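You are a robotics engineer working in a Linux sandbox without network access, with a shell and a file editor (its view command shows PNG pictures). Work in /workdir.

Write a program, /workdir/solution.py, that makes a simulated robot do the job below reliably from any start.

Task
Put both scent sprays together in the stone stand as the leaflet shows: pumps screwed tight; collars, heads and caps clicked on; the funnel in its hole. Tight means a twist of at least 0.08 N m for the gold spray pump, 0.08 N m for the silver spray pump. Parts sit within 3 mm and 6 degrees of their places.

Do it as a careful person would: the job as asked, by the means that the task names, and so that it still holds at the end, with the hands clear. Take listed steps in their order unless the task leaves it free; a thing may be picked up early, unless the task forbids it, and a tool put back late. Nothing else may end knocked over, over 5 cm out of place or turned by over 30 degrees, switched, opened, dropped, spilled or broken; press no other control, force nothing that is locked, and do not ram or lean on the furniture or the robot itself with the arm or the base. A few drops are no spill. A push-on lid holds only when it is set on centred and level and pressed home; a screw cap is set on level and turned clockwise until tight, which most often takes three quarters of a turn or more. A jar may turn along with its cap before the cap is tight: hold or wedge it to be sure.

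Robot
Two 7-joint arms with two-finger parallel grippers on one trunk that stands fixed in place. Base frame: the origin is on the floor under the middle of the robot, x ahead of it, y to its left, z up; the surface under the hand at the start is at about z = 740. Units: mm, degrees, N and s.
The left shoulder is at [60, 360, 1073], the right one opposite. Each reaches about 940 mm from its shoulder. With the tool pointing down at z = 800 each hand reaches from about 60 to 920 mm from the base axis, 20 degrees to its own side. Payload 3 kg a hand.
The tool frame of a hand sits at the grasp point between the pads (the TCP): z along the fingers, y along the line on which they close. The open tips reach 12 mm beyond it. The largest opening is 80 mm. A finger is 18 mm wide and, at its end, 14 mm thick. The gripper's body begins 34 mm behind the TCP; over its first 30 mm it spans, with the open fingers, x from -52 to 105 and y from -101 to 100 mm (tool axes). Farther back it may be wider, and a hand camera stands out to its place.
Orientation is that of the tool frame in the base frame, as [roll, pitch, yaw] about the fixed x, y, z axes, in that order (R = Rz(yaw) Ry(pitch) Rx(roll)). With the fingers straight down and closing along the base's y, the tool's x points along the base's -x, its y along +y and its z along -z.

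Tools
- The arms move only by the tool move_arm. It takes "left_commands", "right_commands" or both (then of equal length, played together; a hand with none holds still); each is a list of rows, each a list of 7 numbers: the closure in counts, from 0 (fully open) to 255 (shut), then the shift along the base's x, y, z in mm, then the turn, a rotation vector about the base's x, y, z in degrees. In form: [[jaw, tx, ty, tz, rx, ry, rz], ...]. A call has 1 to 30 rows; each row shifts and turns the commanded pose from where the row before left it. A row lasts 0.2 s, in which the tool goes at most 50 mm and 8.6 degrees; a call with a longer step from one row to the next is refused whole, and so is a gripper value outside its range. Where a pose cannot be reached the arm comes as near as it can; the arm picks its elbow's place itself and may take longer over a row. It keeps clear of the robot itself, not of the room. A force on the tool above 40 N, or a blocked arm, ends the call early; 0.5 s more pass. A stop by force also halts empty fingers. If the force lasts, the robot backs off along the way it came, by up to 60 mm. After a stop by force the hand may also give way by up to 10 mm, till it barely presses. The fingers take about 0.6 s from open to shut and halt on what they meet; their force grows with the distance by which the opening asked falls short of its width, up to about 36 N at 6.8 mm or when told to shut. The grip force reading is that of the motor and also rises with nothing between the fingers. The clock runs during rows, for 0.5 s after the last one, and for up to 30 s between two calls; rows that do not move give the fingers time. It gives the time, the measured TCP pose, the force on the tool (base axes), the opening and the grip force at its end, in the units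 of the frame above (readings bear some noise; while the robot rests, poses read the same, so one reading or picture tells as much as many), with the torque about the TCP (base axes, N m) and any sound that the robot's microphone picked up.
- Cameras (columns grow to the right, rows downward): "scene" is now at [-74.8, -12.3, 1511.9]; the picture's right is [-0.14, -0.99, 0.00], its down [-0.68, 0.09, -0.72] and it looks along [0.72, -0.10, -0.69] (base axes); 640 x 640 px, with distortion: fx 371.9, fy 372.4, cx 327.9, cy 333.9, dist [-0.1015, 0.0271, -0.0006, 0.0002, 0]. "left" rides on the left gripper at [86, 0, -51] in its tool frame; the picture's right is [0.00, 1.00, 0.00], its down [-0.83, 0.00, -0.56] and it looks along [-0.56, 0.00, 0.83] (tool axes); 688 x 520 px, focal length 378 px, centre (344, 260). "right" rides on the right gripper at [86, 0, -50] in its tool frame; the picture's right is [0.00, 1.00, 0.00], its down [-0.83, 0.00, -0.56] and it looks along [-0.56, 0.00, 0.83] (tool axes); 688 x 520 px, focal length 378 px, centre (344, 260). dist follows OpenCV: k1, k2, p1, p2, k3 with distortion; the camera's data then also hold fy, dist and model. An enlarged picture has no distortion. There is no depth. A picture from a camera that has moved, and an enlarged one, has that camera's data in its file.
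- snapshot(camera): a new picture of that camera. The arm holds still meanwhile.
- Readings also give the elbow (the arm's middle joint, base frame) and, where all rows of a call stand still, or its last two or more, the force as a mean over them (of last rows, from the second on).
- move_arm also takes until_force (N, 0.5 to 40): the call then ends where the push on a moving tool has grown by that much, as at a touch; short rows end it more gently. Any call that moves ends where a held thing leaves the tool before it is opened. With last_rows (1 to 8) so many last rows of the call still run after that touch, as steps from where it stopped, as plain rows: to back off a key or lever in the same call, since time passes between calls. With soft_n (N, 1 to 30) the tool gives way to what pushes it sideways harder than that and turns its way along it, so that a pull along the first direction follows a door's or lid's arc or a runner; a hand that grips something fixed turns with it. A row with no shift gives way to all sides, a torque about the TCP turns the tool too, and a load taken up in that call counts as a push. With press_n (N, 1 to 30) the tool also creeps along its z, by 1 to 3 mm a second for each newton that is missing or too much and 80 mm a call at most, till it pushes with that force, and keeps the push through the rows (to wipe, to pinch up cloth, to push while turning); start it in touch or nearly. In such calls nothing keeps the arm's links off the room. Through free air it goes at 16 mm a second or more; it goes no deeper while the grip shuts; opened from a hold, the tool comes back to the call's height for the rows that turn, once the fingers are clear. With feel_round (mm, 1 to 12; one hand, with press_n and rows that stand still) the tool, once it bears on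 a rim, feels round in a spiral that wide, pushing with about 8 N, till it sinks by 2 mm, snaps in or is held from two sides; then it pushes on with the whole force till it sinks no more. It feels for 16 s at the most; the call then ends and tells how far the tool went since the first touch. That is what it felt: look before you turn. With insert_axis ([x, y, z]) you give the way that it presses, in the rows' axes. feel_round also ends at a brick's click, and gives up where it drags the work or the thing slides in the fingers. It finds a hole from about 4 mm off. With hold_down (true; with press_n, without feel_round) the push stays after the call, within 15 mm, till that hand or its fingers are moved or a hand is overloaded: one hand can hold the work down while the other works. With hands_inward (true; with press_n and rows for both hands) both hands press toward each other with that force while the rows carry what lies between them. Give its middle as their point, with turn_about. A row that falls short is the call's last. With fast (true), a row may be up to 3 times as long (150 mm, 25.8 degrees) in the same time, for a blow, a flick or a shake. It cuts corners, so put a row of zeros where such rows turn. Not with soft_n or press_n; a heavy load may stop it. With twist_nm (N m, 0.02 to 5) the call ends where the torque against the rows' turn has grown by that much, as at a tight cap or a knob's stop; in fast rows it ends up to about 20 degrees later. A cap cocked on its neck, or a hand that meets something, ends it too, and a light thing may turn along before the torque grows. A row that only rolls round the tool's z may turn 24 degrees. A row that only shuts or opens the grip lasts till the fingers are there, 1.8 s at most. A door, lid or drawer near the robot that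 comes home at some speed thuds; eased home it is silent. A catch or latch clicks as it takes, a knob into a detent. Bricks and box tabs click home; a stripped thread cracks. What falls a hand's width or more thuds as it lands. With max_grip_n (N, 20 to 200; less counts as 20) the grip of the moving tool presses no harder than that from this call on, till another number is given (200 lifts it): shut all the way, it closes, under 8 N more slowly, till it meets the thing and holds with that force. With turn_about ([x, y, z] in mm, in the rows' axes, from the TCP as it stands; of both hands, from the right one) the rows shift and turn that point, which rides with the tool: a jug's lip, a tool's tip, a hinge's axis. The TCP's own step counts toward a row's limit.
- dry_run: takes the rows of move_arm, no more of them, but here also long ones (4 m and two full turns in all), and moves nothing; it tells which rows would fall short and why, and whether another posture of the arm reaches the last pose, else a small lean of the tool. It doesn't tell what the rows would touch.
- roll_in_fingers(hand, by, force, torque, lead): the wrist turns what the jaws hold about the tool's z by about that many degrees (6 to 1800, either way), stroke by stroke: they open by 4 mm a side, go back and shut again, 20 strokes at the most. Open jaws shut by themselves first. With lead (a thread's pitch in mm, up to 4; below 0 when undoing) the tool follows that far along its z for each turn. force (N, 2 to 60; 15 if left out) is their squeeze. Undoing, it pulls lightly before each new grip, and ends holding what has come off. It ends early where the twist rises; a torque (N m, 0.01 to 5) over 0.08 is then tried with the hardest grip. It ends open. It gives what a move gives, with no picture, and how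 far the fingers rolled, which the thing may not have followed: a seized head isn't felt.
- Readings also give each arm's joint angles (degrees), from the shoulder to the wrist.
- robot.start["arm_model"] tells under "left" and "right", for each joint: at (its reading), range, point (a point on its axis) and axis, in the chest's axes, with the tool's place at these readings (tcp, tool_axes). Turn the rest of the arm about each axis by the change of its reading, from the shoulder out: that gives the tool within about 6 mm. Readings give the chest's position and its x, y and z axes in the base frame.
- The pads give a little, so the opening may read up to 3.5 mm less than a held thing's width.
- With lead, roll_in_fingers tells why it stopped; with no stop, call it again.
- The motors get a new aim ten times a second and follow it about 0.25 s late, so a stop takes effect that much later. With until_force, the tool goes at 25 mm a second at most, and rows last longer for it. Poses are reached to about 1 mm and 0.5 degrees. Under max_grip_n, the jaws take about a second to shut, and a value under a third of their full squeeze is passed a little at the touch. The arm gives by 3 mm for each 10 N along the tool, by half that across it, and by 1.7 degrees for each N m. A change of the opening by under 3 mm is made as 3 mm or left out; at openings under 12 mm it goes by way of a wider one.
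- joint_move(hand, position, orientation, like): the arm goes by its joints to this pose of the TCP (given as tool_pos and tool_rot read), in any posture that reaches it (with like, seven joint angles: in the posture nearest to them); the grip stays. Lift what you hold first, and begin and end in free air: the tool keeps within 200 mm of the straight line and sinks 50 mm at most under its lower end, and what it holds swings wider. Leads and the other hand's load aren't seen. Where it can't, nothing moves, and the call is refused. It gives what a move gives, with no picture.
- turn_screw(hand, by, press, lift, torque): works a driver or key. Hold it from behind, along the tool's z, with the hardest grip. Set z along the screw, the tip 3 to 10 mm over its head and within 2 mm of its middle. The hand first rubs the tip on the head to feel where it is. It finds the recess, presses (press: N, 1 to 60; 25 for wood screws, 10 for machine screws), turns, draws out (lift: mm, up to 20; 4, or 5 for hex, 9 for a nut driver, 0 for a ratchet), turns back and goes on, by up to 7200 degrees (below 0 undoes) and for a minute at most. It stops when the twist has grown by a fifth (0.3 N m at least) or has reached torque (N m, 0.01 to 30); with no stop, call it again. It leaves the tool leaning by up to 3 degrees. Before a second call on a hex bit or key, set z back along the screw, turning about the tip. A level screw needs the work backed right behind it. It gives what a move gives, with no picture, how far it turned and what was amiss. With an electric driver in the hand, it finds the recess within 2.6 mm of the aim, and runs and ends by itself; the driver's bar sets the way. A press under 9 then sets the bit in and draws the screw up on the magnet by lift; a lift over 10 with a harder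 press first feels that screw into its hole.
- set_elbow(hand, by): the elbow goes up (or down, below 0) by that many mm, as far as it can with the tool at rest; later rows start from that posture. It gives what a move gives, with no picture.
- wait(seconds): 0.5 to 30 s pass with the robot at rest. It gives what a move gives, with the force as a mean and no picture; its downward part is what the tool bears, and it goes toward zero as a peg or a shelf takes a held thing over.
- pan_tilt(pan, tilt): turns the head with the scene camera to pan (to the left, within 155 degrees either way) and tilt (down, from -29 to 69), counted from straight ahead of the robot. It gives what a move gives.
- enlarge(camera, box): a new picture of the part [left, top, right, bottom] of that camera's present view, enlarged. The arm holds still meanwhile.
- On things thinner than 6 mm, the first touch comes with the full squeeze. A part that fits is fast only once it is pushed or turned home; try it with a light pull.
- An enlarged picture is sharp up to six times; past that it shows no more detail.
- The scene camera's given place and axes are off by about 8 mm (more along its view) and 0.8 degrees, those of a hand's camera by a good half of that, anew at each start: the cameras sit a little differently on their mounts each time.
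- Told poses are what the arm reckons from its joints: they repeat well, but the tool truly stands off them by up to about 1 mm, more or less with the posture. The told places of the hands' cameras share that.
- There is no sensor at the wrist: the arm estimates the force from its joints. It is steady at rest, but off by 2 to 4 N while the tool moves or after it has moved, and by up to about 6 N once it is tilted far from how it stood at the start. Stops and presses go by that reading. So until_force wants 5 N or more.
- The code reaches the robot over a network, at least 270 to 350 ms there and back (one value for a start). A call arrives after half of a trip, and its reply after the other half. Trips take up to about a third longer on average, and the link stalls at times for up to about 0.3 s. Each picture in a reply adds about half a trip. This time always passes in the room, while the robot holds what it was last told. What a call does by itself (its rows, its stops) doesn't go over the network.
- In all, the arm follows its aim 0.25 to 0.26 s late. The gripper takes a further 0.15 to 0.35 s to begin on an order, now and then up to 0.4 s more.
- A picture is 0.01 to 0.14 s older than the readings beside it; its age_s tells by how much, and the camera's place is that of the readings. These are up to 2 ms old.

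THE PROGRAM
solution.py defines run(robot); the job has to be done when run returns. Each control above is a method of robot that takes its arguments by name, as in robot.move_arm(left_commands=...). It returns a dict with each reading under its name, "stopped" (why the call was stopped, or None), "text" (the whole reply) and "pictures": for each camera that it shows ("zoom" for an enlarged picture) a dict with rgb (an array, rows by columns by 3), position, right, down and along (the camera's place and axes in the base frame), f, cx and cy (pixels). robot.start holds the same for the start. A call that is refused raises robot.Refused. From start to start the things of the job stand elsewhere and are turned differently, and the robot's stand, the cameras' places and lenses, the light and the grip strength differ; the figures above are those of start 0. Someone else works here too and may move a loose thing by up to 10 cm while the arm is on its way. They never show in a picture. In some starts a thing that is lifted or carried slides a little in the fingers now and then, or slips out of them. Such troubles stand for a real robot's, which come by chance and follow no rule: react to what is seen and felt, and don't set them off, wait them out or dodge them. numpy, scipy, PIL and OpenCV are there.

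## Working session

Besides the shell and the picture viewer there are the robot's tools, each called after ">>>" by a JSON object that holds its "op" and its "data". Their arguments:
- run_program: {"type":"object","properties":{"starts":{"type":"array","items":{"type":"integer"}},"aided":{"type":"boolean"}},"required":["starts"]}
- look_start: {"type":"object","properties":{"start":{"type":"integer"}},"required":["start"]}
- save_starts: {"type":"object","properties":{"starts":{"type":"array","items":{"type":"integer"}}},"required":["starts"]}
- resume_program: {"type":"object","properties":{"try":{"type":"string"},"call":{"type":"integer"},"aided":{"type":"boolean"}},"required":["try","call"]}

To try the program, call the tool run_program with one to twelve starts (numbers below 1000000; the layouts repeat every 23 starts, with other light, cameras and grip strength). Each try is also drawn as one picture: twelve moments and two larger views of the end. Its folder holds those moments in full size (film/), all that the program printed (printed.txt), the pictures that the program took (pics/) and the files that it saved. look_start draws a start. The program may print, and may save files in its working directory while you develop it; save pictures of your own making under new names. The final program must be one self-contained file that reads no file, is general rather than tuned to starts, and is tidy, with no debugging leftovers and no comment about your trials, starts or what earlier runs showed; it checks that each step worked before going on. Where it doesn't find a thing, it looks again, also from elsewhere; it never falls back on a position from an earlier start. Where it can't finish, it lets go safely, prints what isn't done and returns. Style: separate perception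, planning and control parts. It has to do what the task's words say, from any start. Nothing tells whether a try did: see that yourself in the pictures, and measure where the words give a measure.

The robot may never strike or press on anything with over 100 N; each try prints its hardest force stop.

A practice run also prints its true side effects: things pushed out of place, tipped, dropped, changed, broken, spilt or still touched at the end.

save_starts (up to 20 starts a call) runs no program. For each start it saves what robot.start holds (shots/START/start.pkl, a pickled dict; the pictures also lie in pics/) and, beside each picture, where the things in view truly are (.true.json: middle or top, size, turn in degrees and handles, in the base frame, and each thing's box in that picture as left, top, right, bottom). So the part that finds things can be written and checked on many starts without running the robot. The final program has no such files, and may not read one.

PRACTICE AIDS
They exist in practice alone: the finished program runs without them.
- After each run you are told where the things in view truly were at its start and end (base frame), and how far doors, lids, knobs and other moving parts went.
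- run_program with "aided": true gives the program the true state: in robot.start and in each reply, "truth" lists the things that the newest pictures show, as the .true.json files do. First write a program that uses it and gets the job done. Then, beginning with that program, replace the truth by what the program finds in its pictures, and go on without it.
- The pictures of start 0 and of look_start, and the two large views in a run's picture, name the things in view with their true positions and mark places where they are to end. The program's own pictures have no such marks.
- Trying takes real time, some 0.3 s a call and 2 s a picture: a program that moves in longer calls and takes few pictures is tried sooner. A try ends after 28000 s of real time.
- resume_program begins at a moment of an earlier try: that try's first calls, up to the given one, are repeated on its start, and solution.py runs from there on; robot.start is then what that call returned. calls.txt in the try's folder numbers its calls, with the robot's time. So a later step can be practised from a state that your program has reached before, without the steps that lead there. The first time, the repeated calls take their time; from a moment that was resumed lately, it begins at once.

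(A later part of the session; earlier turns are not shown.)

```bash
cd /workdir && wc -l src/*.py dev/*.py && cat src/00_head.py src/10_shapes.py
```

```text
   24 src/00_head.py
  241 src/10_shapes.py
  120 src/15_things.py
  212 src/20_fit.py
  105 src/25_find.py
  132 src/27_camera.py
  315 src/30_plan.py
  100 src/40_arm.py
  272 src/50_job.py
   30 dev/e1.py
   12 dev/e2.py
   25 dev/e3.py
   31 dev/e4.py
   34 dev/e5.py
   10 dev/e6.py
   17 dev/e7.py
   19 dev/e8.py
   31 dev/e9.py
    8 dev/survey.py
   81 dev/trace.py
   86 dev/xlib.py
 1905 total
"""Puts two scent sprays together in their stone stand, as the leaflet shows.

The file has five parts:
  1. Shapes      what the things and the hand look like
  2. Perception  finds things in pictures by fitting these shapes to edges
  3. Planning    chooses arm, grip and way so that nothing is hit
  4. Control     moves the arms
  5. The job     the steps of the leaflet, each of them checked

Lengths are in mm and angles in degrees. A pose is a 4 x 4 matrix.
"""
import copy
import functools
import itertools
import math
from dataclasses import dataclass

import cv2
import numpy as np
from scipy.optimize import least_squares
from scipy.spatial import ConvexHull
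from scipy.spatial.transform import Rotation


# =============================================================================
# 1. Shapes
# =============================================================================

UP = np.array([0.0, 0.0, 1.0])


def pose(position=(0, 0, 0), rotation=None):
    matrix = np.eye(4)
    matrix[:3, 3] = position
    if rotation is not None:
        matrix[:3, :3] = rotation
    return matrix


def turn(vector):
    """The rotation matrix of a rotation vector."""
    return cv2.Rodrigues(np.radians(np.asarray(vector, float)))[0]


def turn_between(start, end):
    """The rotation vector that takes one orientation to another."""
    return Rotation.from_matrix(end[:3, :3] @ start[:3, :3].T).as_rotvec(degrees=True)


def spun(angle):
    return pose(rotation=turn([0, 0, angle]))


def nudged(matrix, change):
    """A pose shifted by change[:3] and turned about its origin by change[3:]."""
    return pose(matrix[:3, 3] + change[:3], turn(change[3:]) @ matrix[:3, :3])


def inverse(matrix):
    back = matrix[:3, :3].T
    return pose(-back @ matrix[:3, 3], back)


def apply(matrix, points):
    return np.asarray(points, float) @ matrix[:3, :3].T + matrix[:3, 3]


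def heading(vector):
    return math.degrees(math.atan2(vector[1], vector[0]))


def lean_of(matrix):
    """How far a thing's axis is from upright."""
    return math.degrees(math.acos(np.clip(matrix[2, 2], -1, 1)))


def wrapped(angle, period=360):
    return (angle + period / 2) % period - period / 2


def ring(radius, z, count=48, x=0.0):
    angles = np.linspace(0, 2 * np.pi, count, endpoint=False)
    return np.column_stack([x + radius * np.cos(angles), radius * np.sin(angles), np.full(count, z)])


def along_line(start, end, spacing):
    """Evenly spaced points of a line, and its direction at each of them."""
    start, end = np.asarray(start, float), np.asarray(end, float)
    length = np.linalg.norm(end - start)
    count = max(1, round(length / spacing))
    shares = (np.arange(count) + 0.5) / count
    return start + shares[:, None] * (end - start), np.tile((end - start) / length, (count, 1))


class Piece:
    """A convex solid, given by its corners."""

    def __init__(self, corners):
        self.hull = ConvexHull(corners)
        self.corners = self.hull.points[self.hull.vertices]
        self.planes = np.unique(self.hull.equations.round(5), axis=0)

    def edges(self):
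        """Each edge: its two ends and the normals of the faces that meet there."""
        normals = self.hull.equations[:, :3]
        for face, (corners, others) in enumerate(zip(self.hull.simplices, self.hull.neighbors)):
            for k, other in enumerate(others):
                if face < other and normals[face] @ normals[other] < 0.99999:
                    yield *self.hull.points[np.delete(corners, k)], normals[face], normals[other]

    def distance(self, points):
        """About how far outside the piece the points lie; below zero inside."""
        return (points @ self.planes[:, :3].T + self.planes[:, 3]).max(axis=-1)

    def hides(self, points, eye, margin):
        """Whether the piece, grown by a margin, lies between the points and the eye."""
        at_point = points @ self.planes[:, :3].T + self.planes[:, 3] - margin
        rate = self.planes[:, :3] @ eye + self.planes[:, 3] - margin - at_point
        crossing = -at_point / np.where(np.abs(rate) < 1e-9, 1e-9, rate)
        enter = np.where(rate <= -1e-9, crossing, 0).max(axis=1)
        leave = np.where(rate > -1e-9, crossing, 1).min(axis=1)
        return np.maximum(enter, 0) < np.minimum(leave, 1)


def lathe(*profile):
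    """A round piece from its (radius, height) pairs."""
    return Piece(np.vstack([ring(radius, z) for radius, z in profile]))


def spaced(reach, step):
    """Values a step apart, as far as 'reach' to either side of zero."""
    return step * np.arange(-round(reach / step), round(reach / step) + 1)


def grid(*values):
    """All combinations of the values, one in each row."""
    return np.stack(np.meshgrid(*values, indexing="ij"), axis=-1).reshape(-1, len(values)).astype(float)


def block(xs, ys, zs, rounding=0.0):
    corners = grid(*[(low + rounding, high - rounding) for low, high in (xs, ys, zs)])
    ways = grid(*[(-1, -0.4, 0, 0.4, 1)] * 3)
    ways = ways[np.abs(ways).max(axis=1) == 1]
    ways /= np.linalg.norm(ways, axis=1, keepdims=True)
    return Piece((corners[:, None] + rounding * ways).reshape(-1, 3) if rounding else corners)


def loft(*sections):
    """A piece from its level sections, each given as (xs, ys, z)."""
    return Piece(np.vstack([rectangle(*section) for section in sections]))


def prism(outline, ys):
    """A piece from its (x, z) outline."""
    return Piece([(x, y, z) for x, z in outline for y in ys])


def rectangle(xs, ys, z):
    return np.array([[xs[0], ys[0], z], [xs[1], ys[0], z], [xs[1], ys[1], z], [xs[0], ys[1], z]], float)


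def loop(points, normal=None):
    """A closed line drawn on a flat face or, with no normal given, round a cylinder."""
    return [(a, b, a * (1, 1, 0) / np.linalg.norm(a[:2]) if normal is None else normal)
            for a, b in zip(points, np.roll(points, -1, axis=0))]


class Shape:
    """Convex pieces and the lines on their faces, as points that may show as edges."""

    def __init__(self, pieces, lines=(), spacing=1.5):
        self.pieces, self.lines = pieces, lines
        edges = [(*edge, edge[2] @ edge[3] < 0.75) for piece in pieces for edge in piece.edges()]
        edges += [(a, b, normal, normal, True) for a, b, normal in lines]
        samples = [(point, tangent, *faces) for a, b, *faces in edges if math.dist(a, b) > 0.15 * spacing
                   for point, tangent in zip(*along_line(a, b, spacing))]
        self.points, self.tangents, self.normals, self.other_normals, self.sharp = map(np.array, zip(*samples))
        self.corners = np.vstack([piece.corners for piece in pieces] or [self.points])
        self.middle = (self.corners.min(axis=0) + self.corners.max(axis=0)) / 2
        self.radius = np.linalg.norm(self.corners - self.middle, axis=1).max()

    def visible(self, eye):
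        """The indices of the edge points that show from an eye (in the shape's frame)."""
        rays = eye - self.points
        rays /= np.linalg.norm(rays, axis=1, keepdims=True)
        one, other = (rays * self.normals).sum(axis=1), (rays * self.other_normals).sum(axis=1)
        index = np.flatnonzero((one * other < 0) | ((np.minimum(one, other) > 0.12) & self.sharp))
        return index[~self.hides(self.points[index], eye, -0.15)]

    def hides(self, points, eye, margin):
        """Whether the shape, grown by a margin, lies between the points and the eye."""
        rays, to_middle = points - eye, self.middle - eye
        shares = np.clip(rays @ to_middle / (rays * rays).sum(axis=1), 0, 1)
        near = np.linalg.norm(shares[:, None] * rays - to_middle, axis=1) < self.radius + 2 * max(margin, 0)
        hidden = np.zeros(len(points), bool)
        if near.any():
            for piece in self.pieces:
                hidden[near] |= piece.hides(points[near], eye, margin)
        return hidden


def skin(pieces, spacing):
    """Points about a spacing apart all over the surface of some pieces."""
    points = []
    for piece in pieces:
        for corners in piece.hull.points[piece.hull.simplices]:
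            shares = grid(*[np.linspace(0, 1, 2 + int(np.ptp(corners, axis=0).max() / spacing * 2))] * 2)
            points.append(corners[0] + shares[shares.sum(axis=1) < 1.001] @ (corners[1:] - corners[0]))
    points = np.vstack(points)
    _, first = np.unique((points / spacing).round(), axis=0, return_index=True)
    return np.vstack([points[first]] + [piece.corners for piece in pieces if len(piece.corners) < 20])


def joined(members, spacing=1.5):
    """One shape made of several (shape, pose) pairs."""
    return Shape([Piece(apply(place, piece.corners)) for shape, place in members for piece in shape.pieces],
                 [(*apply(place, [a, b]), place[:3, :3] @ normal)
                  for shape, place in members for a, b, normal in shape.lines], spacing)


# Each thing's frame has its origin in the middle of its foot, with z up its axis.
POCKET_PLACES, POCKET_SIDES, POCKET_FLOOR = (-52.0, 18.0), np.array([-17.8, 17.8]), 8.0
HOLE_PLACE, STAND_HEIGHT, RACK_HEIGHT, SPOUT = 70.0, 26.0, 57.5, 15.0

STAND = Shape([block((-95, 95), (-36, 36), (0, STAND_HEIGHT))],
              [line for x in POCKET_PLACES for line in loop(rectangle(x + POCKET_SIDES, POCKET_SIDES, STAND_HEIGHT), UP)]
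              + loop(ring(3.6, STAND_HEIGHT, 16, HOLE_PLACE), UP), spacing=3)
RACK = Shape([block((-80, 80), (-20, 20), (0, RACK_HEIGHT))], spacing=3)
LEAFLET = Shape([prism([(-96, 5), (53, 265), (96, 0), (-92, 0)], (-210, 210))],
                loop(apply(pose((-96, 0, 5), turn([0, -60.2, 0])), rectangle((22, 68), (-196, -74), 0.2)),
                     turn([0, -60.2, 0]) @ UP), spacing=6)
FLACON = Shape([block((-17, 17), (-17, 17), (0, 62), rounding=2.2), lathe((7, 62), (7, 74))], spacing=2)
PUMP = Shape([lathe((1.5, 0), (1.5, 40)), lathe((1.5, 40), (3.25, 43), (3.25, 50)),
              lathe((10.5, 50), (10.5, 63.1), (9, 64.1)), lathe((2, 64.1), (2, 72.3), (1.4, 73))])
COLLAR = Shape([lathe((17, 0), (17, 4)), lathe((13.65, 4), (13.65, 15))],
               loop(ring(10.95, 15), UP) + loop(ring(10.95, 0), -UP))
HEAD = Shape([lathe((7, 0), (7, 15), (6, 16))], loop(ring(2.3, 0, 16), -UP), spacing=1)
CAP = Shape([lathe((17, 0), (17, 35), (15, 37))], loop(ring(17, 5)) + loop(ring(14, 0), -UP))
FUNNEL = Shape([lathe((3, 0), (3, 15)), lathe((3, 15), (15, 28), (15, 36))], loop(ring(14.2, 36), UP))

# The hand in the tool frame. A finger is given with its pad's face at y = 0.
PAD_MIDDLE, PAD_HALF = 2.2, 8.75
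FINGER = Shape([prism([(-9, -7), (9, -7), (9, 9), (7, 11.5), (-7, 11.5), (-9, 9)], (0, 14.3)),
                loft(((-9.5, 9.5), (8, 15.5), -7), ((-12, 12), (21, 31), -35))], spacing=4)
PALM = Shape([loft(((-18, 18), (-101, 101), -34), ((-27, 27), (-103, 103), -60), ((-32, 32), (-103, 103), -112)),
              block((-53, -25), (-17, 17), (-84, -44)),
              prism([(90, -50), (112, -75), (92, -92), (70, -66)], (-17, 17)),
              prism([(25, -90), (25, -106), (85, -84), (78, -70)], (-12, 12))], spacing=20)
FINGER_LINES = np.array([[(-8.47, 0.49, -6.86), (-8.76, 7.47, -6.9)], [(-7, 7.96, -7.29), (9, 7.97, -7.28)],
                         [(8.73, 9.42, -6.03), (8.76, 9.42, 6.47)], [(7.27, 1.03, 9.39), (7.6, 9.02, 9.32)],
                         [(-8.77, 0.09, -6.39), (-8.71, 0, -0.99)], [(9.21, 8.44, -8.32), (10.88, 21.22, -30.28)],
                         [(-8.77, 8.33, -8.17), (-11.5, 21.52, -30.07)], [(9, 16.15, -8.19), (11.51, 28.37, -30.14)]])


def finger_poses(opening):
    """Where the two fingers are in the tool frame."""
    return [spun(angle) @ pose((0, opening / 2, 0)) for angle in (0, 180)]


def finger_marks(opening):
    """The fingers' lines that a hand's camera sees, in the tool frame."""
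    return Shape([], [(*((line + (0, opening / 2, 0)) * (1, side, 1)), np.array([1.0, 0, 0]))
                      for line in FINGER_LINES for side in (1, -1)], spacing=0.8)
```

```bash
cd /workdir && cat src/15_things.py src/20_fit.py
```

```text
TABLE = 740.0
WORK_AREA = np.array([[260.0, -660.0], [1060.0, 660.0]])


@dataclass(frozen=True)
class Kind:
    """What is known beforehand of a kind of thing."""
    shape: Shape
    hub: float              # height of the middle of its coloured bulk
    step: float             # how finely to search for it
    leans: tuple = (0,)     # how its axis can lean when it rests on a flat top
    period: float = 0       # the turn about its axis after which it looks the same; 0 if round
    zones: tuple = ()       # (from, to, width): where along its axis it can be gripped
    free: float = 0         # over its seat by this much, it is clear of everything
    entry: float = 0        # over its seat by this much, it may catch on a rim
    loose: float = 0        # over its seat by this much at most, it has gone in
    fastening: str = "rest"


KINDS = {
    "leaflet": Kind(LEAFLET, 130, 8, period=360),
    "stand": Kind(STAND, 20, 4, period=360),
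    "rack": Kind(RACK, 35, 5, period=180),
    "flacon": Kind(FLACON, 34, 2.5, (0, 90), 90, ((24, 58, 34),), free=18, entry=18, loose=2),
    "pump": Kind(PUMP, 57, 1.8, (90, 80), 0, ((50, 63, 21),), free=61, entry=21, loose=7, fastening="screw"),
    "collar": Kind(COLLAR, 7, 1.5, (0, 107, 180), 0, ((4, 15, 27.3), (0, 4, 34)),
                   free=24, entry=15, loose=9, fastening="click"),
    "head": Kind(HEAD, 9, 1.0, (0, 90, 180), 0, ((0, 15, 14),), free=8, entry=8, loose=4.5, fastening="click"),
    "cap": Kind(CAP, 21, 2.0, (0, 90, 180), 0, ((3, 35, 34),), free=30, entry=11, loose=7, fastening="click"),
    "funnel": Kind(FUNNEL, 31, 1.5, (67, 180), 0, ((28, 36, 30),), free=15, entry=15, loose=2),
}


def resting(kind, xy, level, yaw, lean):
    """The pose of a thing that rests on a level with its hub over xy."""
    rotation = turn([0, 0, yaw]) @ turn([0, lean, 0])
    hub = rotation[:, 2] * kind.hub
    return pose((xy[0] - hub[0], xy[1] - hub[1], level - (kind.shape.corners @ rotation[2]).min()), rotation)


class Thing:
    """Something in the room. Its pose is kept relative to what carries it, if anything does."""

    def __init__(self, shape, carrier=None, offset=None):
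        self.shape, self.carrier, self.offset = shape, carrier, offset

    @property
    def known(self):
        return self.offset is not None and (self.carrier is None or self.carrier.known)

    @property
    def pose(self):
        return self.offset if self.carrier is None else self.carrier.pose @ self.offset

    def put(self, place, carrier=None):
        self.carrier = carrier
        self.offset = place if carrier is None else inverse(carrier.pose) @ place

    def rides_on(self, other):
        return self.carrier is not None and (self.carrier is other or self.carrier.rides_on(other))


class Item(Thing):
    """A thing of the job. A part has a seat: a position on its base."""

    def __init__(self, name, colour, base=None, seat=None):
        self.name, self.colour, self.kind = name, colour, KINDS[name.split()[-1]]
        super().__init__(self.kind.shape)
        self.base, self.seat = base, seat
        self.last_seen = None
        self.fastened = False

    @property
    def hub(self):
        return apply(self.pose, (0, 0, self.kind.hub))

    @property
    def goal(self):
        return self.base.pose @ pose(self.seat)

    def off_seat(self):
        """How far it is beside its seat, how far above it, and how much it leans."""
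        miss = self.pose[:3, 3] - self.goal[:3, 3]
        return math.hypot(*miss[:2]), miss[2], lean_of(self.pose)

    def lose(self):
        if self.known:
            self.last_seen = self.hub
        self.carrier = self.offset = None


class World:
    """The things on the table. The parts are listed in the order of the leaflet's steps."""

    def __init__(self):
        self.leaflet, self.rack, self.stand = Item("leaflet", None), Item("rack", "gold"), Item("stone stand", "grey")
        pink = Item("pink flacon", "red", self.stand, (POCKET_PLACES[0], 0, POCKET_FLOOR))
        blue = Item("blue flacon", "blue", self.stand, (POCKET_PLACES[1], 0, POCKET_FLOOR))
        self.parts = [pink, blue]
        for kind, height in (("pump", 13), ("collar", 62), ("head", 79)):
            self.parts += [Item("gold " + kind, "gold", pink, (0, 0, height)),
                           Item("silver " + kind, "grey", blue, (0, 0, height))]
        self.parts += [Item("red cap", "red", pink, (0, 0, 66)), Item("blue cap", "blue", blue, (0, 0, 66)),
                       Item("funnel", "grey", self.stand, (HOLE_PLACE, 0, STAND_HEIGHT - SPOUT))]
        self.items = [self.leaflet, self.rack, self.stand] + self.parts

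    def known(self):
        return [item for item in self.items if item.known]

    def with_riders(self, item):
        return [item] + [other for other in self.items if other.rides_on(item)]

    def whole(self, item):
        """The shape of a thing together with all that sits on it."""
        members = [(item.shape, pose())]
        for rider in self.with_riders(item)[1:]:
            members.append((rider.shape, rider.offset if rider.carrier is item else rider.carrier.offset @ rider.offset))
        return joined(members, max(item.kind.step / 1.6, 1.5)) if members[1:] else item.shape


# =============================================================================
# 2. Perception
# =============================================================================

# Brightness and two colour differences; colour tells an outline from a shadow.
CHANNELS = np.array([[0.25, 0.35, 0.25], [1.2, -1.2, 0.0], [0.8, 0.8, -1.6]], np.float32)


class View:
    """A pinhole picture. 'covers' maps things that hide what is behind them to their poses."""

    def __init__(self, picture, camera, covers=(), table_tint=(0, 0)):
        self.rgb = picture["rgb"]
        self.table_tint = table_tint
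        self.focal = picture["f"]
        self.centre = np.array([picture["cx"], picture["cy"]]) - 0.5
        self.size = np.array(self.rgb.shape[1::-1])
        self.camera = camera
        self.eye = camera[:3, 3]
        self.covers = {thing: thing.pose for thing in covers}
        self._slopes = {}

    def without(self, *things):
        """The same picture, for a look at these things."""
        other = copy.copy(self)
        other.covers = {thing: place for thing, place in self.covers.items() if thing not in things}
        return other

    def project(self, points):
        seen = apply(inverse(self.camera), points)
        return self.centre + self.focal * seen[..., :2] / np.maximum(seen[..., 2:], 1)

    def on_level(self, pixels, z):
        """The points at height z that show at these pixels."""
        flat = (np.asarray(pixels, float) - self.centre) / self.focal
        rays = np.concatenate([flat, np.ones_like(flat[..., :1])], axis=-1) @ self.camera[:3, :3].T
        return self.eye + rays * (z - self.eye[2]) / np.minimum(rays[..., 2:], -1e-3)

    def scale_at(self, point):
        """Pixels to the mm at a point."""
        return self.focal / max((point - self.eye) @ self.camera[:3, 2], 1)

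    def contains(self, pixels, border=3):
        return ((pixels > border) & (pixels < self.size - 1 - border)).all(axis=-1)

    def slopes(self, blur):
        """The picture's contrast across x and across y, channel by channel."""
        blur = 2 ** (round(2 * math.log2(max(blur, 1.0))) / 2)
        if blur not in self._slopes:
            level = np.log(cv2.GaussianBlur(self.rgb.astype(np.float32), (0, 0), blur) + 25) @ CHANNELS.T
            self._slopes[blur] = [cv2.Sobel(level, cv2.CV_32F, dx, 1 - dx) * (blur * 0.31) for dx in (1, 0)]
        return self._slopes[blur]

    def contrast(self, pixels, normals, blur):
        """The contrast across and along lines that pass these pixels (rows by columns by 2)."""
        maps = pixels.astype(np.float32)
        gx, gy = (cv2.remap(slope, maps, None, cv2.INTER_LINEAR) for slope in self.slopes(blur))
        nx, ny = normals[..., :1].astype(np.float32), normals[..., 1:].astype(np.float32)
        return np.linalg.norm(gx * nx + gy * ny, axis=-1), np.linalg.norm(gy * nx - gx * ny, axis=-1)

    def covered(self, points, margin=0.0):
        hidden = np.zeros(len(points), bool)
        for thing, place in self.covers.items():
            back = inverse(place)
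            hidden |= thing.shape.hides(apply(back, points), apply(back, self.eye), margin)
        return hidden

    def edges(self, shape, place, margin=0.5):
        """A shape's visible edge points (own frame), their pixels and their normals in the picture."""
        index = shape.visible(apply(inverse(place), self.eye))
        points = apply(place, shape.points[index])
        pixels = self.project(points)
        ways = self.project(points + shape.tangents[index] @ place[:3, :3].T) - pixels
        lengths = np.linalg.norm(ways, axis=1)
        keep = self.contains(pixels) & (lengths > 0.25 * self.scale_at(apply(place, shape.middle)))
        keep[keep] = ~self.covered(points[keep], margin)
        normals = ways[keep, ::-1] * [1, -1] / lengths[keep, None]
        return shape.points[index[keep]], pixels[keep], normals

    def tint(self):
        """Each pixel's redness and yellowness beyond the table's. Shadows don't show in it."""
        level = np.log(cv2.GaussianBlur(self.rgb.astype(np.float32), (0, 0), 0.8 + self.focal / 1200) + 5)
        return level[..., :2] - level[..., 1:] - np.float32(self.table_tint)

    def in_work_area(self):
        """The mask of the pixels that show the table's work area, or things on it."""
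        pixels = grid(*map(np.arange, self.size)).reshape(*self.size, 2).swapaxes(0, 1)
        points = self.on_level(pixels, TABLE)[..., :2]
        return ((points > WORK_AREA[0]) & (points < WORK_AREA[1])).all(axis=-1)

    def uncovered(self, grow=0.0):
        """The mask of the pixels that show none of the covers, each grown by some mm."""
        mask = np.ones(self.rgb.shape[:2], bool)
        for thing, place in self.covers.items():
            scale = self.scale_at(apply(place, thing.shape.middle))
            mask &= ~self.silhouette(thing.shape, place, min(grow * scale + 2, 20))
        return mask

    def silhouette(self, shape, place, grow=0):
        """The mask of the pixels that a shape covers, grown by some pixels."""
        mask = np.zeros(self.rgb.shape[:2], np.uint8)
        for piece in shape.pieces:
            corners = apply(place, piece.corners)
            if ((corners - self.eye) @ self.camera[:3, 2]).min() > 1:
                outline = cv2.convexHull(np.clip(self.project(corners), -9000, 9000).round().astype(np.int32))
                cv2.fillConvexPoly(mask, outline, 1)
                cv2.polylines(mask, [outline], True, 1, 1 + 2 * round(grow))
        return mask > 0


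def edge_quality(across, along):
    """Near 1 for a clear edge that runs the expected way, near 0 for none."""
    return np.maximum(across - along, 0) / (across + 0.05)


def edge_score(view, shape, place, tolerance=0.3):
    """The share of a shape's edges that the picture shows, from 0 to 1."""
    _, pixels, normals = view.edges(shape, place)
    if len(pixels) < 10:
        return 0.0
    span = max(tolerance * view.scale_at(apply(place, shape.middle)), 0.8)
    probes = pixels[:, None] + np.linspace(-span, span, 5)[:, None] * normals[:, None]
    quality = edge_quality(*view.contrast(probes, normals[:, None], span / 1.5)).max(axis=1)
    return float(quality.sum() / (len(quality) + 4))


def best_shift(view, shape, place, shifts, step):
    """Tries shifts of a pose that lie about a step apart. Gives the best score and its pose."""
    points, _, normals = view.edges(shape, place)
    if len(points) < 10:
        return 0.0, place
    some = np.linspace(0, len(points) - 1, min(len(points), 70)).astype(int)
    pixels = view.project(apply(place, points[some]) + shifts[:, None])
    blur = 0.5 * step * view.scale_at(apply(place, shape.middle))
    scores = edge_quality(*view.contrast(pixels, normals[some], blur)).sum(axis=1) / (len(some) + 4)
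    return float(scores.max()), pose(shifts[scores.argmax()]) @ place


def match_edges(view, shape, place, reach):
    """Looks across each edge of a shape for the picture's edge, up to 'reach' mm away."""
    points, pixels, normals = view.edges(shape, place, margin=min(reach, 1.5) + 0.2)
    if not len(points):
        return points, pixels, normals, np.zeros(0)
    span = max(reach * view.scale_at(apply(place, shape.middle)), 2.0)
    steps = np.linspace(-span, span, 25)
    across, along = view.contrast(pixels[:, None] + steps[:, None] * normals[:, None], normals[:, None], span / 6)
    peaks = (across[:, 1:-1] >= across[:, :-2]) & (across[:, 1:-1] > across[:, 2:])
    quality = edge_quality(across, along)[:, 1:-1] * peaks
    best = (quality * across[:, 1:-1] ** 0.3 * np.exp(-0.8 * (steps[1:-1] / span) ** 2)).argmax(axis=1)
    rows = np.arange(len(points))
    before, at, after = (across[rows, best + k] for k in range(3))
    shift = np.clip(0.5 * (before - after) / np.minimum(before - 2 * at + after, -1e-9), -0.5, 0.5)
    offsets = steps[best + 1] + shift * (steps[1] - steps[0])
    return points, pixels + offsets[:, None] * normals, normals, quality[rows, best]


def fit(sightings, spread, reaches, start=None):
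    """Finds the unknowns with which shapes fall on the pictures' edges.

    A sighting is (view, shape, place), where place(unknowns) is the shape's pose.
    'spread' tells how far from zero each unknown is expected.
    """
    spread = np.asarray(spread, float)
    unknowns = np.zeros(len(spread)) if start is None else np.array(start, float)
    for reach in reaches:
        matches = [match_edges(view, shape, place(unknowns), reach) for view, shape, place in sightings]
        weights = np.concatenate([match[3] for match in matches])
        slacks = [max(reach * view.scale_at(apply(place(unknowns), shape.middle)) / 4, 0.5)
                  for view, shape, place in sightings]

        def misses(values):
            return np.concatenate([
                ((view.project(apply(place(values), points)) - found) * normals).sum(axis=1) / slack
                for (view, _, place), (points, found, normals, _), slack in zip(sightings, matches, slacks)])

        slopes = np.column_stack([misses(unknowns + step) for step in 0.01 * np.eye(len(spread))])
        miss = misses(unknowns)
        slopes = (slopes - miss[:, None]) / 0.01
        change = np.zeros(len(spread))
        for softness in (4, 2, 1, 1, 1):
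            trust = 0.3 * weights / (1 + ((miss + slopes @ change) / softness) ** 2)
            normal = slopes.T @ (trust[:, None] * slopes) + np.diag(spread ** -2)
            change = -np.linalg.solve(normal, slopes.T @ (trust * miss) + unknowns / spread ** 2)
        unknowns = unknowns + change
    return unknowns


def refined(view, shape, place, spread, reaches, axes=np.eye(3)):
    """Fits one pose, shifted along and turned about these axes through the shape's middle."""
    middle = pose(apply(place, shape.middle), axes)
    rest = inverse(middle) @ place

    def moved(change):
        return middle @ pose(change[:3], turn(change[3:])) @ rest

    return moved(fit([(view, shape, moved)], spread, reaches))


def camera_mount(wide, close_ups, opening):
    """Where a camera truly sits in the tool frame, from pictures of the fingers taken in that frame."""
    marks = finger_marks(opening)
    shifts = grid(spaced(12, 1.2), spaced(12, 1.2), spaced(24, 2)) @ wide.camera[:3, :3].T
    _, start = best_shift(wide, marks, pose(), shifts, 1.2)

    def moved(change):
        return nudged(start, change)

    change = fit([(view, marks, moved) for view in close_ups], [4, 4, 4, 0.6, 0.6, 0.6], [1.2, 1, 0.6, 0.4, 0.25, 0.25])
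    score = min(edge_score(view, marks, moved(change), 0.15) for view in close_ups)
    return inverse(moved(change)) @ wide.camera, score
```

```bash
cd /workdir && cat src/25_find.py src/27_camera.py
```

```text
def colour_masks(view):
    """For each colour of the job's things, where it shows."""
    redness, yellowness = np.moveaxis(view.tint(), -1, 0)
    masks = {"gold": (yellowness > 0.22) & (redness < 0.45),
             "red": (redness > 0.25) & (yellowness < 0),
             "blue": (yellowness < -0.26) & (redness < 0.1)}
    fringe = cv2.dilate((masks["red"] | masks["blue"]).astype(np.uint8), np.ones((7, 7))) > 0
    masks["grey"] = (yellowness < -0.05) & (np.abs(redness + 0.03) < 0.1) & ~fringe
    return masks


@dataclass
class Spot:
    """A patch of one colour that no known thing explains."""
    mask: np.ndarray
    pixel: np.ndarray   # the middle of its bulk
    point: np.ndarray   # about where that is in the room
    area: float         # in square mm


def spots_in(world, view, colour):
    """The patches of a colour that lie wholly in a picture, largest first."""
    bearers = [item for item in (world.stand, world.rack) if item.colour != colour]
    mask = colour_masks(view)[colour] & view.in_work_area() & view.without(*bearers).uncovered(3)
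    _, labels, stats, centres = cv2.connectedComponentsWithStats(mask.astype(np.uint8))
    spots = []
    for label in 1 + np.argsort(-stats[1:, cv2.CC_STAT_AREA])[:20]:
        scale = view.scale_at(view.on_level(centres[label], TABLE + 10))
        area = stats[label, cv2.CC_STAT_AREA] / scale ** 2
        if area > 35 and view.contains(np.cumsum(stats[label, :4].reshape(2, 2), axis=0), 0).all():
            patch = labels == label
            width = round(scale * max(2 * math.sqrt(area), 18)) | 1
            bulk = cv2.blur(patch.astype(np.float32), (width, width), borderType=cv2.BORDER_CONSTANT)
            pixel = np.argwhere(bulk > 0.97 * bulk.max()).mean(axis=0)[::-1]
            spots.append(Spot(patch, pixel, view.on_level(pixel, TABLE + 10), area))
    return spots


def may_be(item, spot):
    """Whether a spot is of a size that this thing can show."""
    return 0.1 < spot.area / item.shape.radius ** 2 < 4.5 or item.kind is KINDS["pump"] and 80 < spot.area < 900


def stances(world, view, item, spot):
    """The ways in which a thing may rest where a spot shows, each as a list of poses."""
    kind = item.kind
    supports = [(None, TABLE, lean) for lean in kind.leans]
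    for support, top in ((world.stand, TABLE + STAND_HEIGHT), (world.rack, TABLE + RACK_HEIGHT)):
        if item.base and support.known:
            supports += [(support, top, lean) for lean in kind.leans]
            supports += [(support, top - SPOUT, 0)] * (kind is KINDS["funnel"])
    for support, level, lean in supports:
        height = apply(resting(kind, (0, 0), level, 0, lean), (0, 0, kind.hub))[2]
        x, y, _ = view.on_level(spot.pixel, height)
        if support and support.shape.pieces[0].distance(apply(inverse(support.pose), (x, y, TABLE + 10))) > 6:
            continue
        period = kind.period if lean % 180 == 0 else 360
        lever = np.linalg.norm(kind.shape.corners - (0, 0, kind.hub), axis=1).max()
        count = max(1, math.ceil(math.radians(period) * lever / (2.2 * kind.step)))
        yield [resting(kind, (x, y), level, period * k / count, lean) for k in range(count)]


def settled(view, shape, place, step):
    """Fits the pose of a thing that rests on something."""
    lying = 20 < lean_of(place) < 160
    axes = turn([0, 0, heading(place[:3, 2])]) if lying else np.eye(3)
    place = refined(view, shape, place, (3, 3, 0.1, 0.01, 0.01, 5), (1.6 * step, step), axes)
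    return refined(view, shape, place, (2, 2, 0.3, 0.05, 1.0 if lying else 0.05, 3), (0.6 * step, 0.5, 0.35), axes)


def likeness(view, shape, place, spot):
    """How well a pose explains both the edges and a patch of colour, from 0 to 1, and how many edges it has."""
    explained = (view.silhouette(shape, place, 2) & spot.mask).sum() / spot.mask.sum()
    shown = len(view.edges(shape, place)[0])
    shown_share = shown / len(shape.visible(apply(inverse(place), view.eye)))
    return edge_score(view, shape, place) * explained * math.sqrt(min(shown_share / 0.7, 1)), shown


def recognise(world, view, items, spot):
    """Which of these things a spot shows and how it lies: (likeness, thing, pose)."""
    found = [(0.0, None, None)]
    for item in items:
        step, shape = item.kind.step, world.whole(item)
        offsets = spaced(4 + 0.25 * item.shape.radius, step)
        shifts = grid(offsets, offsets, [0])
        results = []
        for poses in stances(world, view, item, spot):
            rough = sorted((best_shift(view, shape, place, shifts, step) for place in poses), key=lambda r: -r[0])
            places = [settled(view, shape, place, step) for _, place in rough[:3]]
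            results += [(*likeness(view, shape, place, spot), place) for place in places]
        score, _, place = max(results, key=lambda r: (r[0] - 0.2) * r[1] ** 0.3)
        found.append((score, item, place))
    return max(found, key=lambda r: r[0])


def find_leaflet(view):
    """The leaflet stands at the back of the table and faces the robot: (score, pose)."""
    shifts = grid(spaced(160, 8), spaced(280, 8), [0])
    rough = [best_shift(view, LEAFLET, pose((930, y, TABLE), turn([0, 0, yaw])), shifts, 8)
             for y in (-100, 100) for yaw in spaced(24, 3)]
    places = [refined(view, LEAFLET, place, (10, 10, 0.5, 0.05, 0.05, 3), (12, 8, 5, 3))
              for _, place in sorted(rough, key=lambda r: -r[0])[:4]]
    return max(((edge_score(view, LEAFLET, place, 1.5), place) for place in places), key=lambda r: r[0])


SURE = 0.36     # a fit with a score over this is believed


class Camera:
    """A hand's camera. What it finds goes into the world."""

    def __init__(self, arm, world):
        self.arm, self.world = arm, world
        self.lens = arm.robot.start["pictures"][arm.side]
        axes = Rotation.from_matrix(np.column_stack([self.lens[key] for key in ("right", "down", "along")]))
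        self.mount = inverse(arm.pose) @ pose(self.lens["position"], axes.as_matrix())
        self.table_tint = (0, 0)

    def picture(self, points=None):
        """The whole picture, or the part of it that shows these points, enlarged."""
        if points is None:
            return self.arm.robot.snapshot(camera=self.arm.side)["pictures"][self.arm.side]
        wide = View(self.lens, self.arm.pose @ self.mount)
        pixels = wide.project(points)
        size = wide.size * np.clip((np.ptp(pixels, axis=0) / wide.size).max(), 1 / 6, 0.9)
        corner = np.clip((pixels.min(axis=0) + pixels.max(axis=0) - size) / 2, 0, wide.size - size)
        box = [int(value) for value in (*corner, *(corner + size))]
        return self.arm.robot.enlarge(camera=self.arm.side, box=box)["pictures"]["zoom"]

    def view(self, points=None):
        covers = self.arm.hand() + self.world.known()
        return View(self.picture(points), self.arm.pose @ self.mount, covers, self.table_tint)

    def view_of(self, points, margin):
        corners = grid(*zip(np.min(points, axis=0) - margin, np.max(points, axis=0) + margin))
        return self.view((corners + np.mean(corners, axis=0) * 0.2) / 1.2)

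    def calibrate(self):
        """Learns from the open fingers where the camera truly sits. Tells whether that worked."""
        wide = View(self.picture(), self.mount)
        marks = finger_marks(self.arm.opening).points
        close_ups = [View(self.picture(apply(self.arm.pose, grid((-14, 14), (y - 14, y + 14), (-22, 14)))), self.mount)
                     for y in (marks[:, 1].min() + 17, marks[:, 1].max() - 17)]
        mount, score = camera_mount(wide, close_ups, self.arm.opening)
        if score > 0.55:
            self.mount = mount
        return score > 0.55

    def overview(self):
        """A look from high up, which also shows the table's colour and the leaflet."""
        view = self.view()
        if not self.world.leaflet.known:
            score, place = find_leaflet(view)
            if score > 0.55:
                self.world.leaflet.put(place)
                view.covers[self.world.leaflet] = place
        view.table_tint = (0, 0)
        self.table_tint = view.table_tint = np.median(view.tint()[view.in_work_area() & view.uncovered()], axis=0)
        return view

    def scan(self, view):
        """Forgets the things that a wide view shows to be gone, and looks for all that are missing."""
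        for item in self.world.known():
            if item.carrier is None and item.colour and self.is_gone(view, item):
                view = view.without(*self.world.with_riders(item))
                item.lose()
        for colour in ("red", "blue", "gold", "grey"):
            for spot in spots_in(self.world, view, colour)[:8]:
                items = [item for item in self.world.items
                         if item.colour == colour and item.offset is None and may_be(item, spot)]
                if items and self.identify(items, spot):
                    view.covers.update({item: item.pose for item in self.world.known()})

    def is_gone(self, view, item):
        view = view.without(*self.world.with_riders(item))
        points, _, _ = view.edges(item.shape, item.pose, 3)
        in_sight = len(points) > 0.75 * len(item.shape.visible(apply(inverse(item.pose), view.eye)))
        if not in_sight or view.scale_at(item.hub) < 0.8:
            return False
        filled = colour_masks(view)[item.colour][view.silhouette(item.shape, item.pose)].mean()
        return filled < 0.08 or edge_score(view, item.shape, item.pose, 2.5) < 0.25

    def identify(self, items, spot):
        """Takes a close look at a spot and tells whether it is one of these things."""
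        view = self.view_of([spot.point], 0.9 * max(item.shape.radius for item in items) + 28)
        spots = spots_in(self.world, view, items[0].colour)
        spots = [other for other in spots if math.dist(other.point, spot.point) < 25 and other.area > spot.area / 3]
        if not spots:
            return False
        score, item, place = recognise(self.world, view, items, spots[0])
        if score > SURE:
            item.put(place)
        return score > SURE

    def track(self, item, view=None):
        """Measures a resting thing anew. Gives how far it was off, or None if it isn't there."""
        shape, step = self.world.whole(item), item.kind.step
        view = (view or self.view_of(apply(item.pose, shape.corners), 12)).without(*self.world.with_riders(item))
        offsets = spaced(4 * step, step / 2)
        places = [settled(view, shape, start, step / 2) for start in
                  (item.pose, best_shift(view, shape, item.pose, grid(offsets, offsets, [0]), step / 2)[1])]
        score, place = max(((edge_score(view, shape, place), place) for place in places), key=lambda r: r[0])
        if score < SURE:
            return None
        before = item.hub
        item.put(place, item.carrier)
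        return math.dist(before, item.hub)

    def measure_held(self, part, view):
        """Measures how a part lies between the fingers, where it may have slid or turned."""
        view, axes, step = view.without(part), self.arm.pose[:3, :3], part.kind.step / 2
        offsets = spaced(10, step)
        shifts = grid(offsets, [0], offsets) @ axes.T
        turned = [self.arm.pose @ pose(rotation=turn([0, angle, 0])) @ part.offset
                  for angle in spaced(24, 100 * step / part.shape.radius)]
        rough = max((best_shift(view, part.shape, place, shifts, step) for place in turned), key=lambda r: r[0])[1]
        places = [refined(view, part.shape, start, (2, 0.2, 2, 0.3, 4, 0.3), (2 * step, step, 0.5, 0.3, 0.3), axes)
                  for start in (part.pose, rough)]
        score, place = max(((edge_score(view, part.shape, place), place) for place in places), key=lambda r: r[0])
        if score > SURE:
            part.put(place, self.arm)
        return score > SURE

    def measure_seated(self, part, view):
        """Measures a part that should be on its seat, or on the way down to it."""
        view, step = view.without(part), part.kind.step / 2
        shifts = grid(spaced(2, step), spaced(2, step), spaced(part.kind.entry, step))
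        start = pose(part.goal[:3, 3] + (0, 0, part.kind.entry / 2), part.goal[:3, :3])
        starts = [part.goal, best_shift(view, part.shape, start, shifts, step)[1]]
        places = [refined(view, part.shape, start, (0.4, 0.4, 3, 1.5, 1.5, 1), (3 * step, step, 0.5, 0.3, 0.3))
                  for start in starts]
        score, place = max(((edge_score(view, part.shape, place), place) for place in places), key=lambda r: r[0])
        if score > SURE:
            part.put(place, part.base)
        return score > SURE
```

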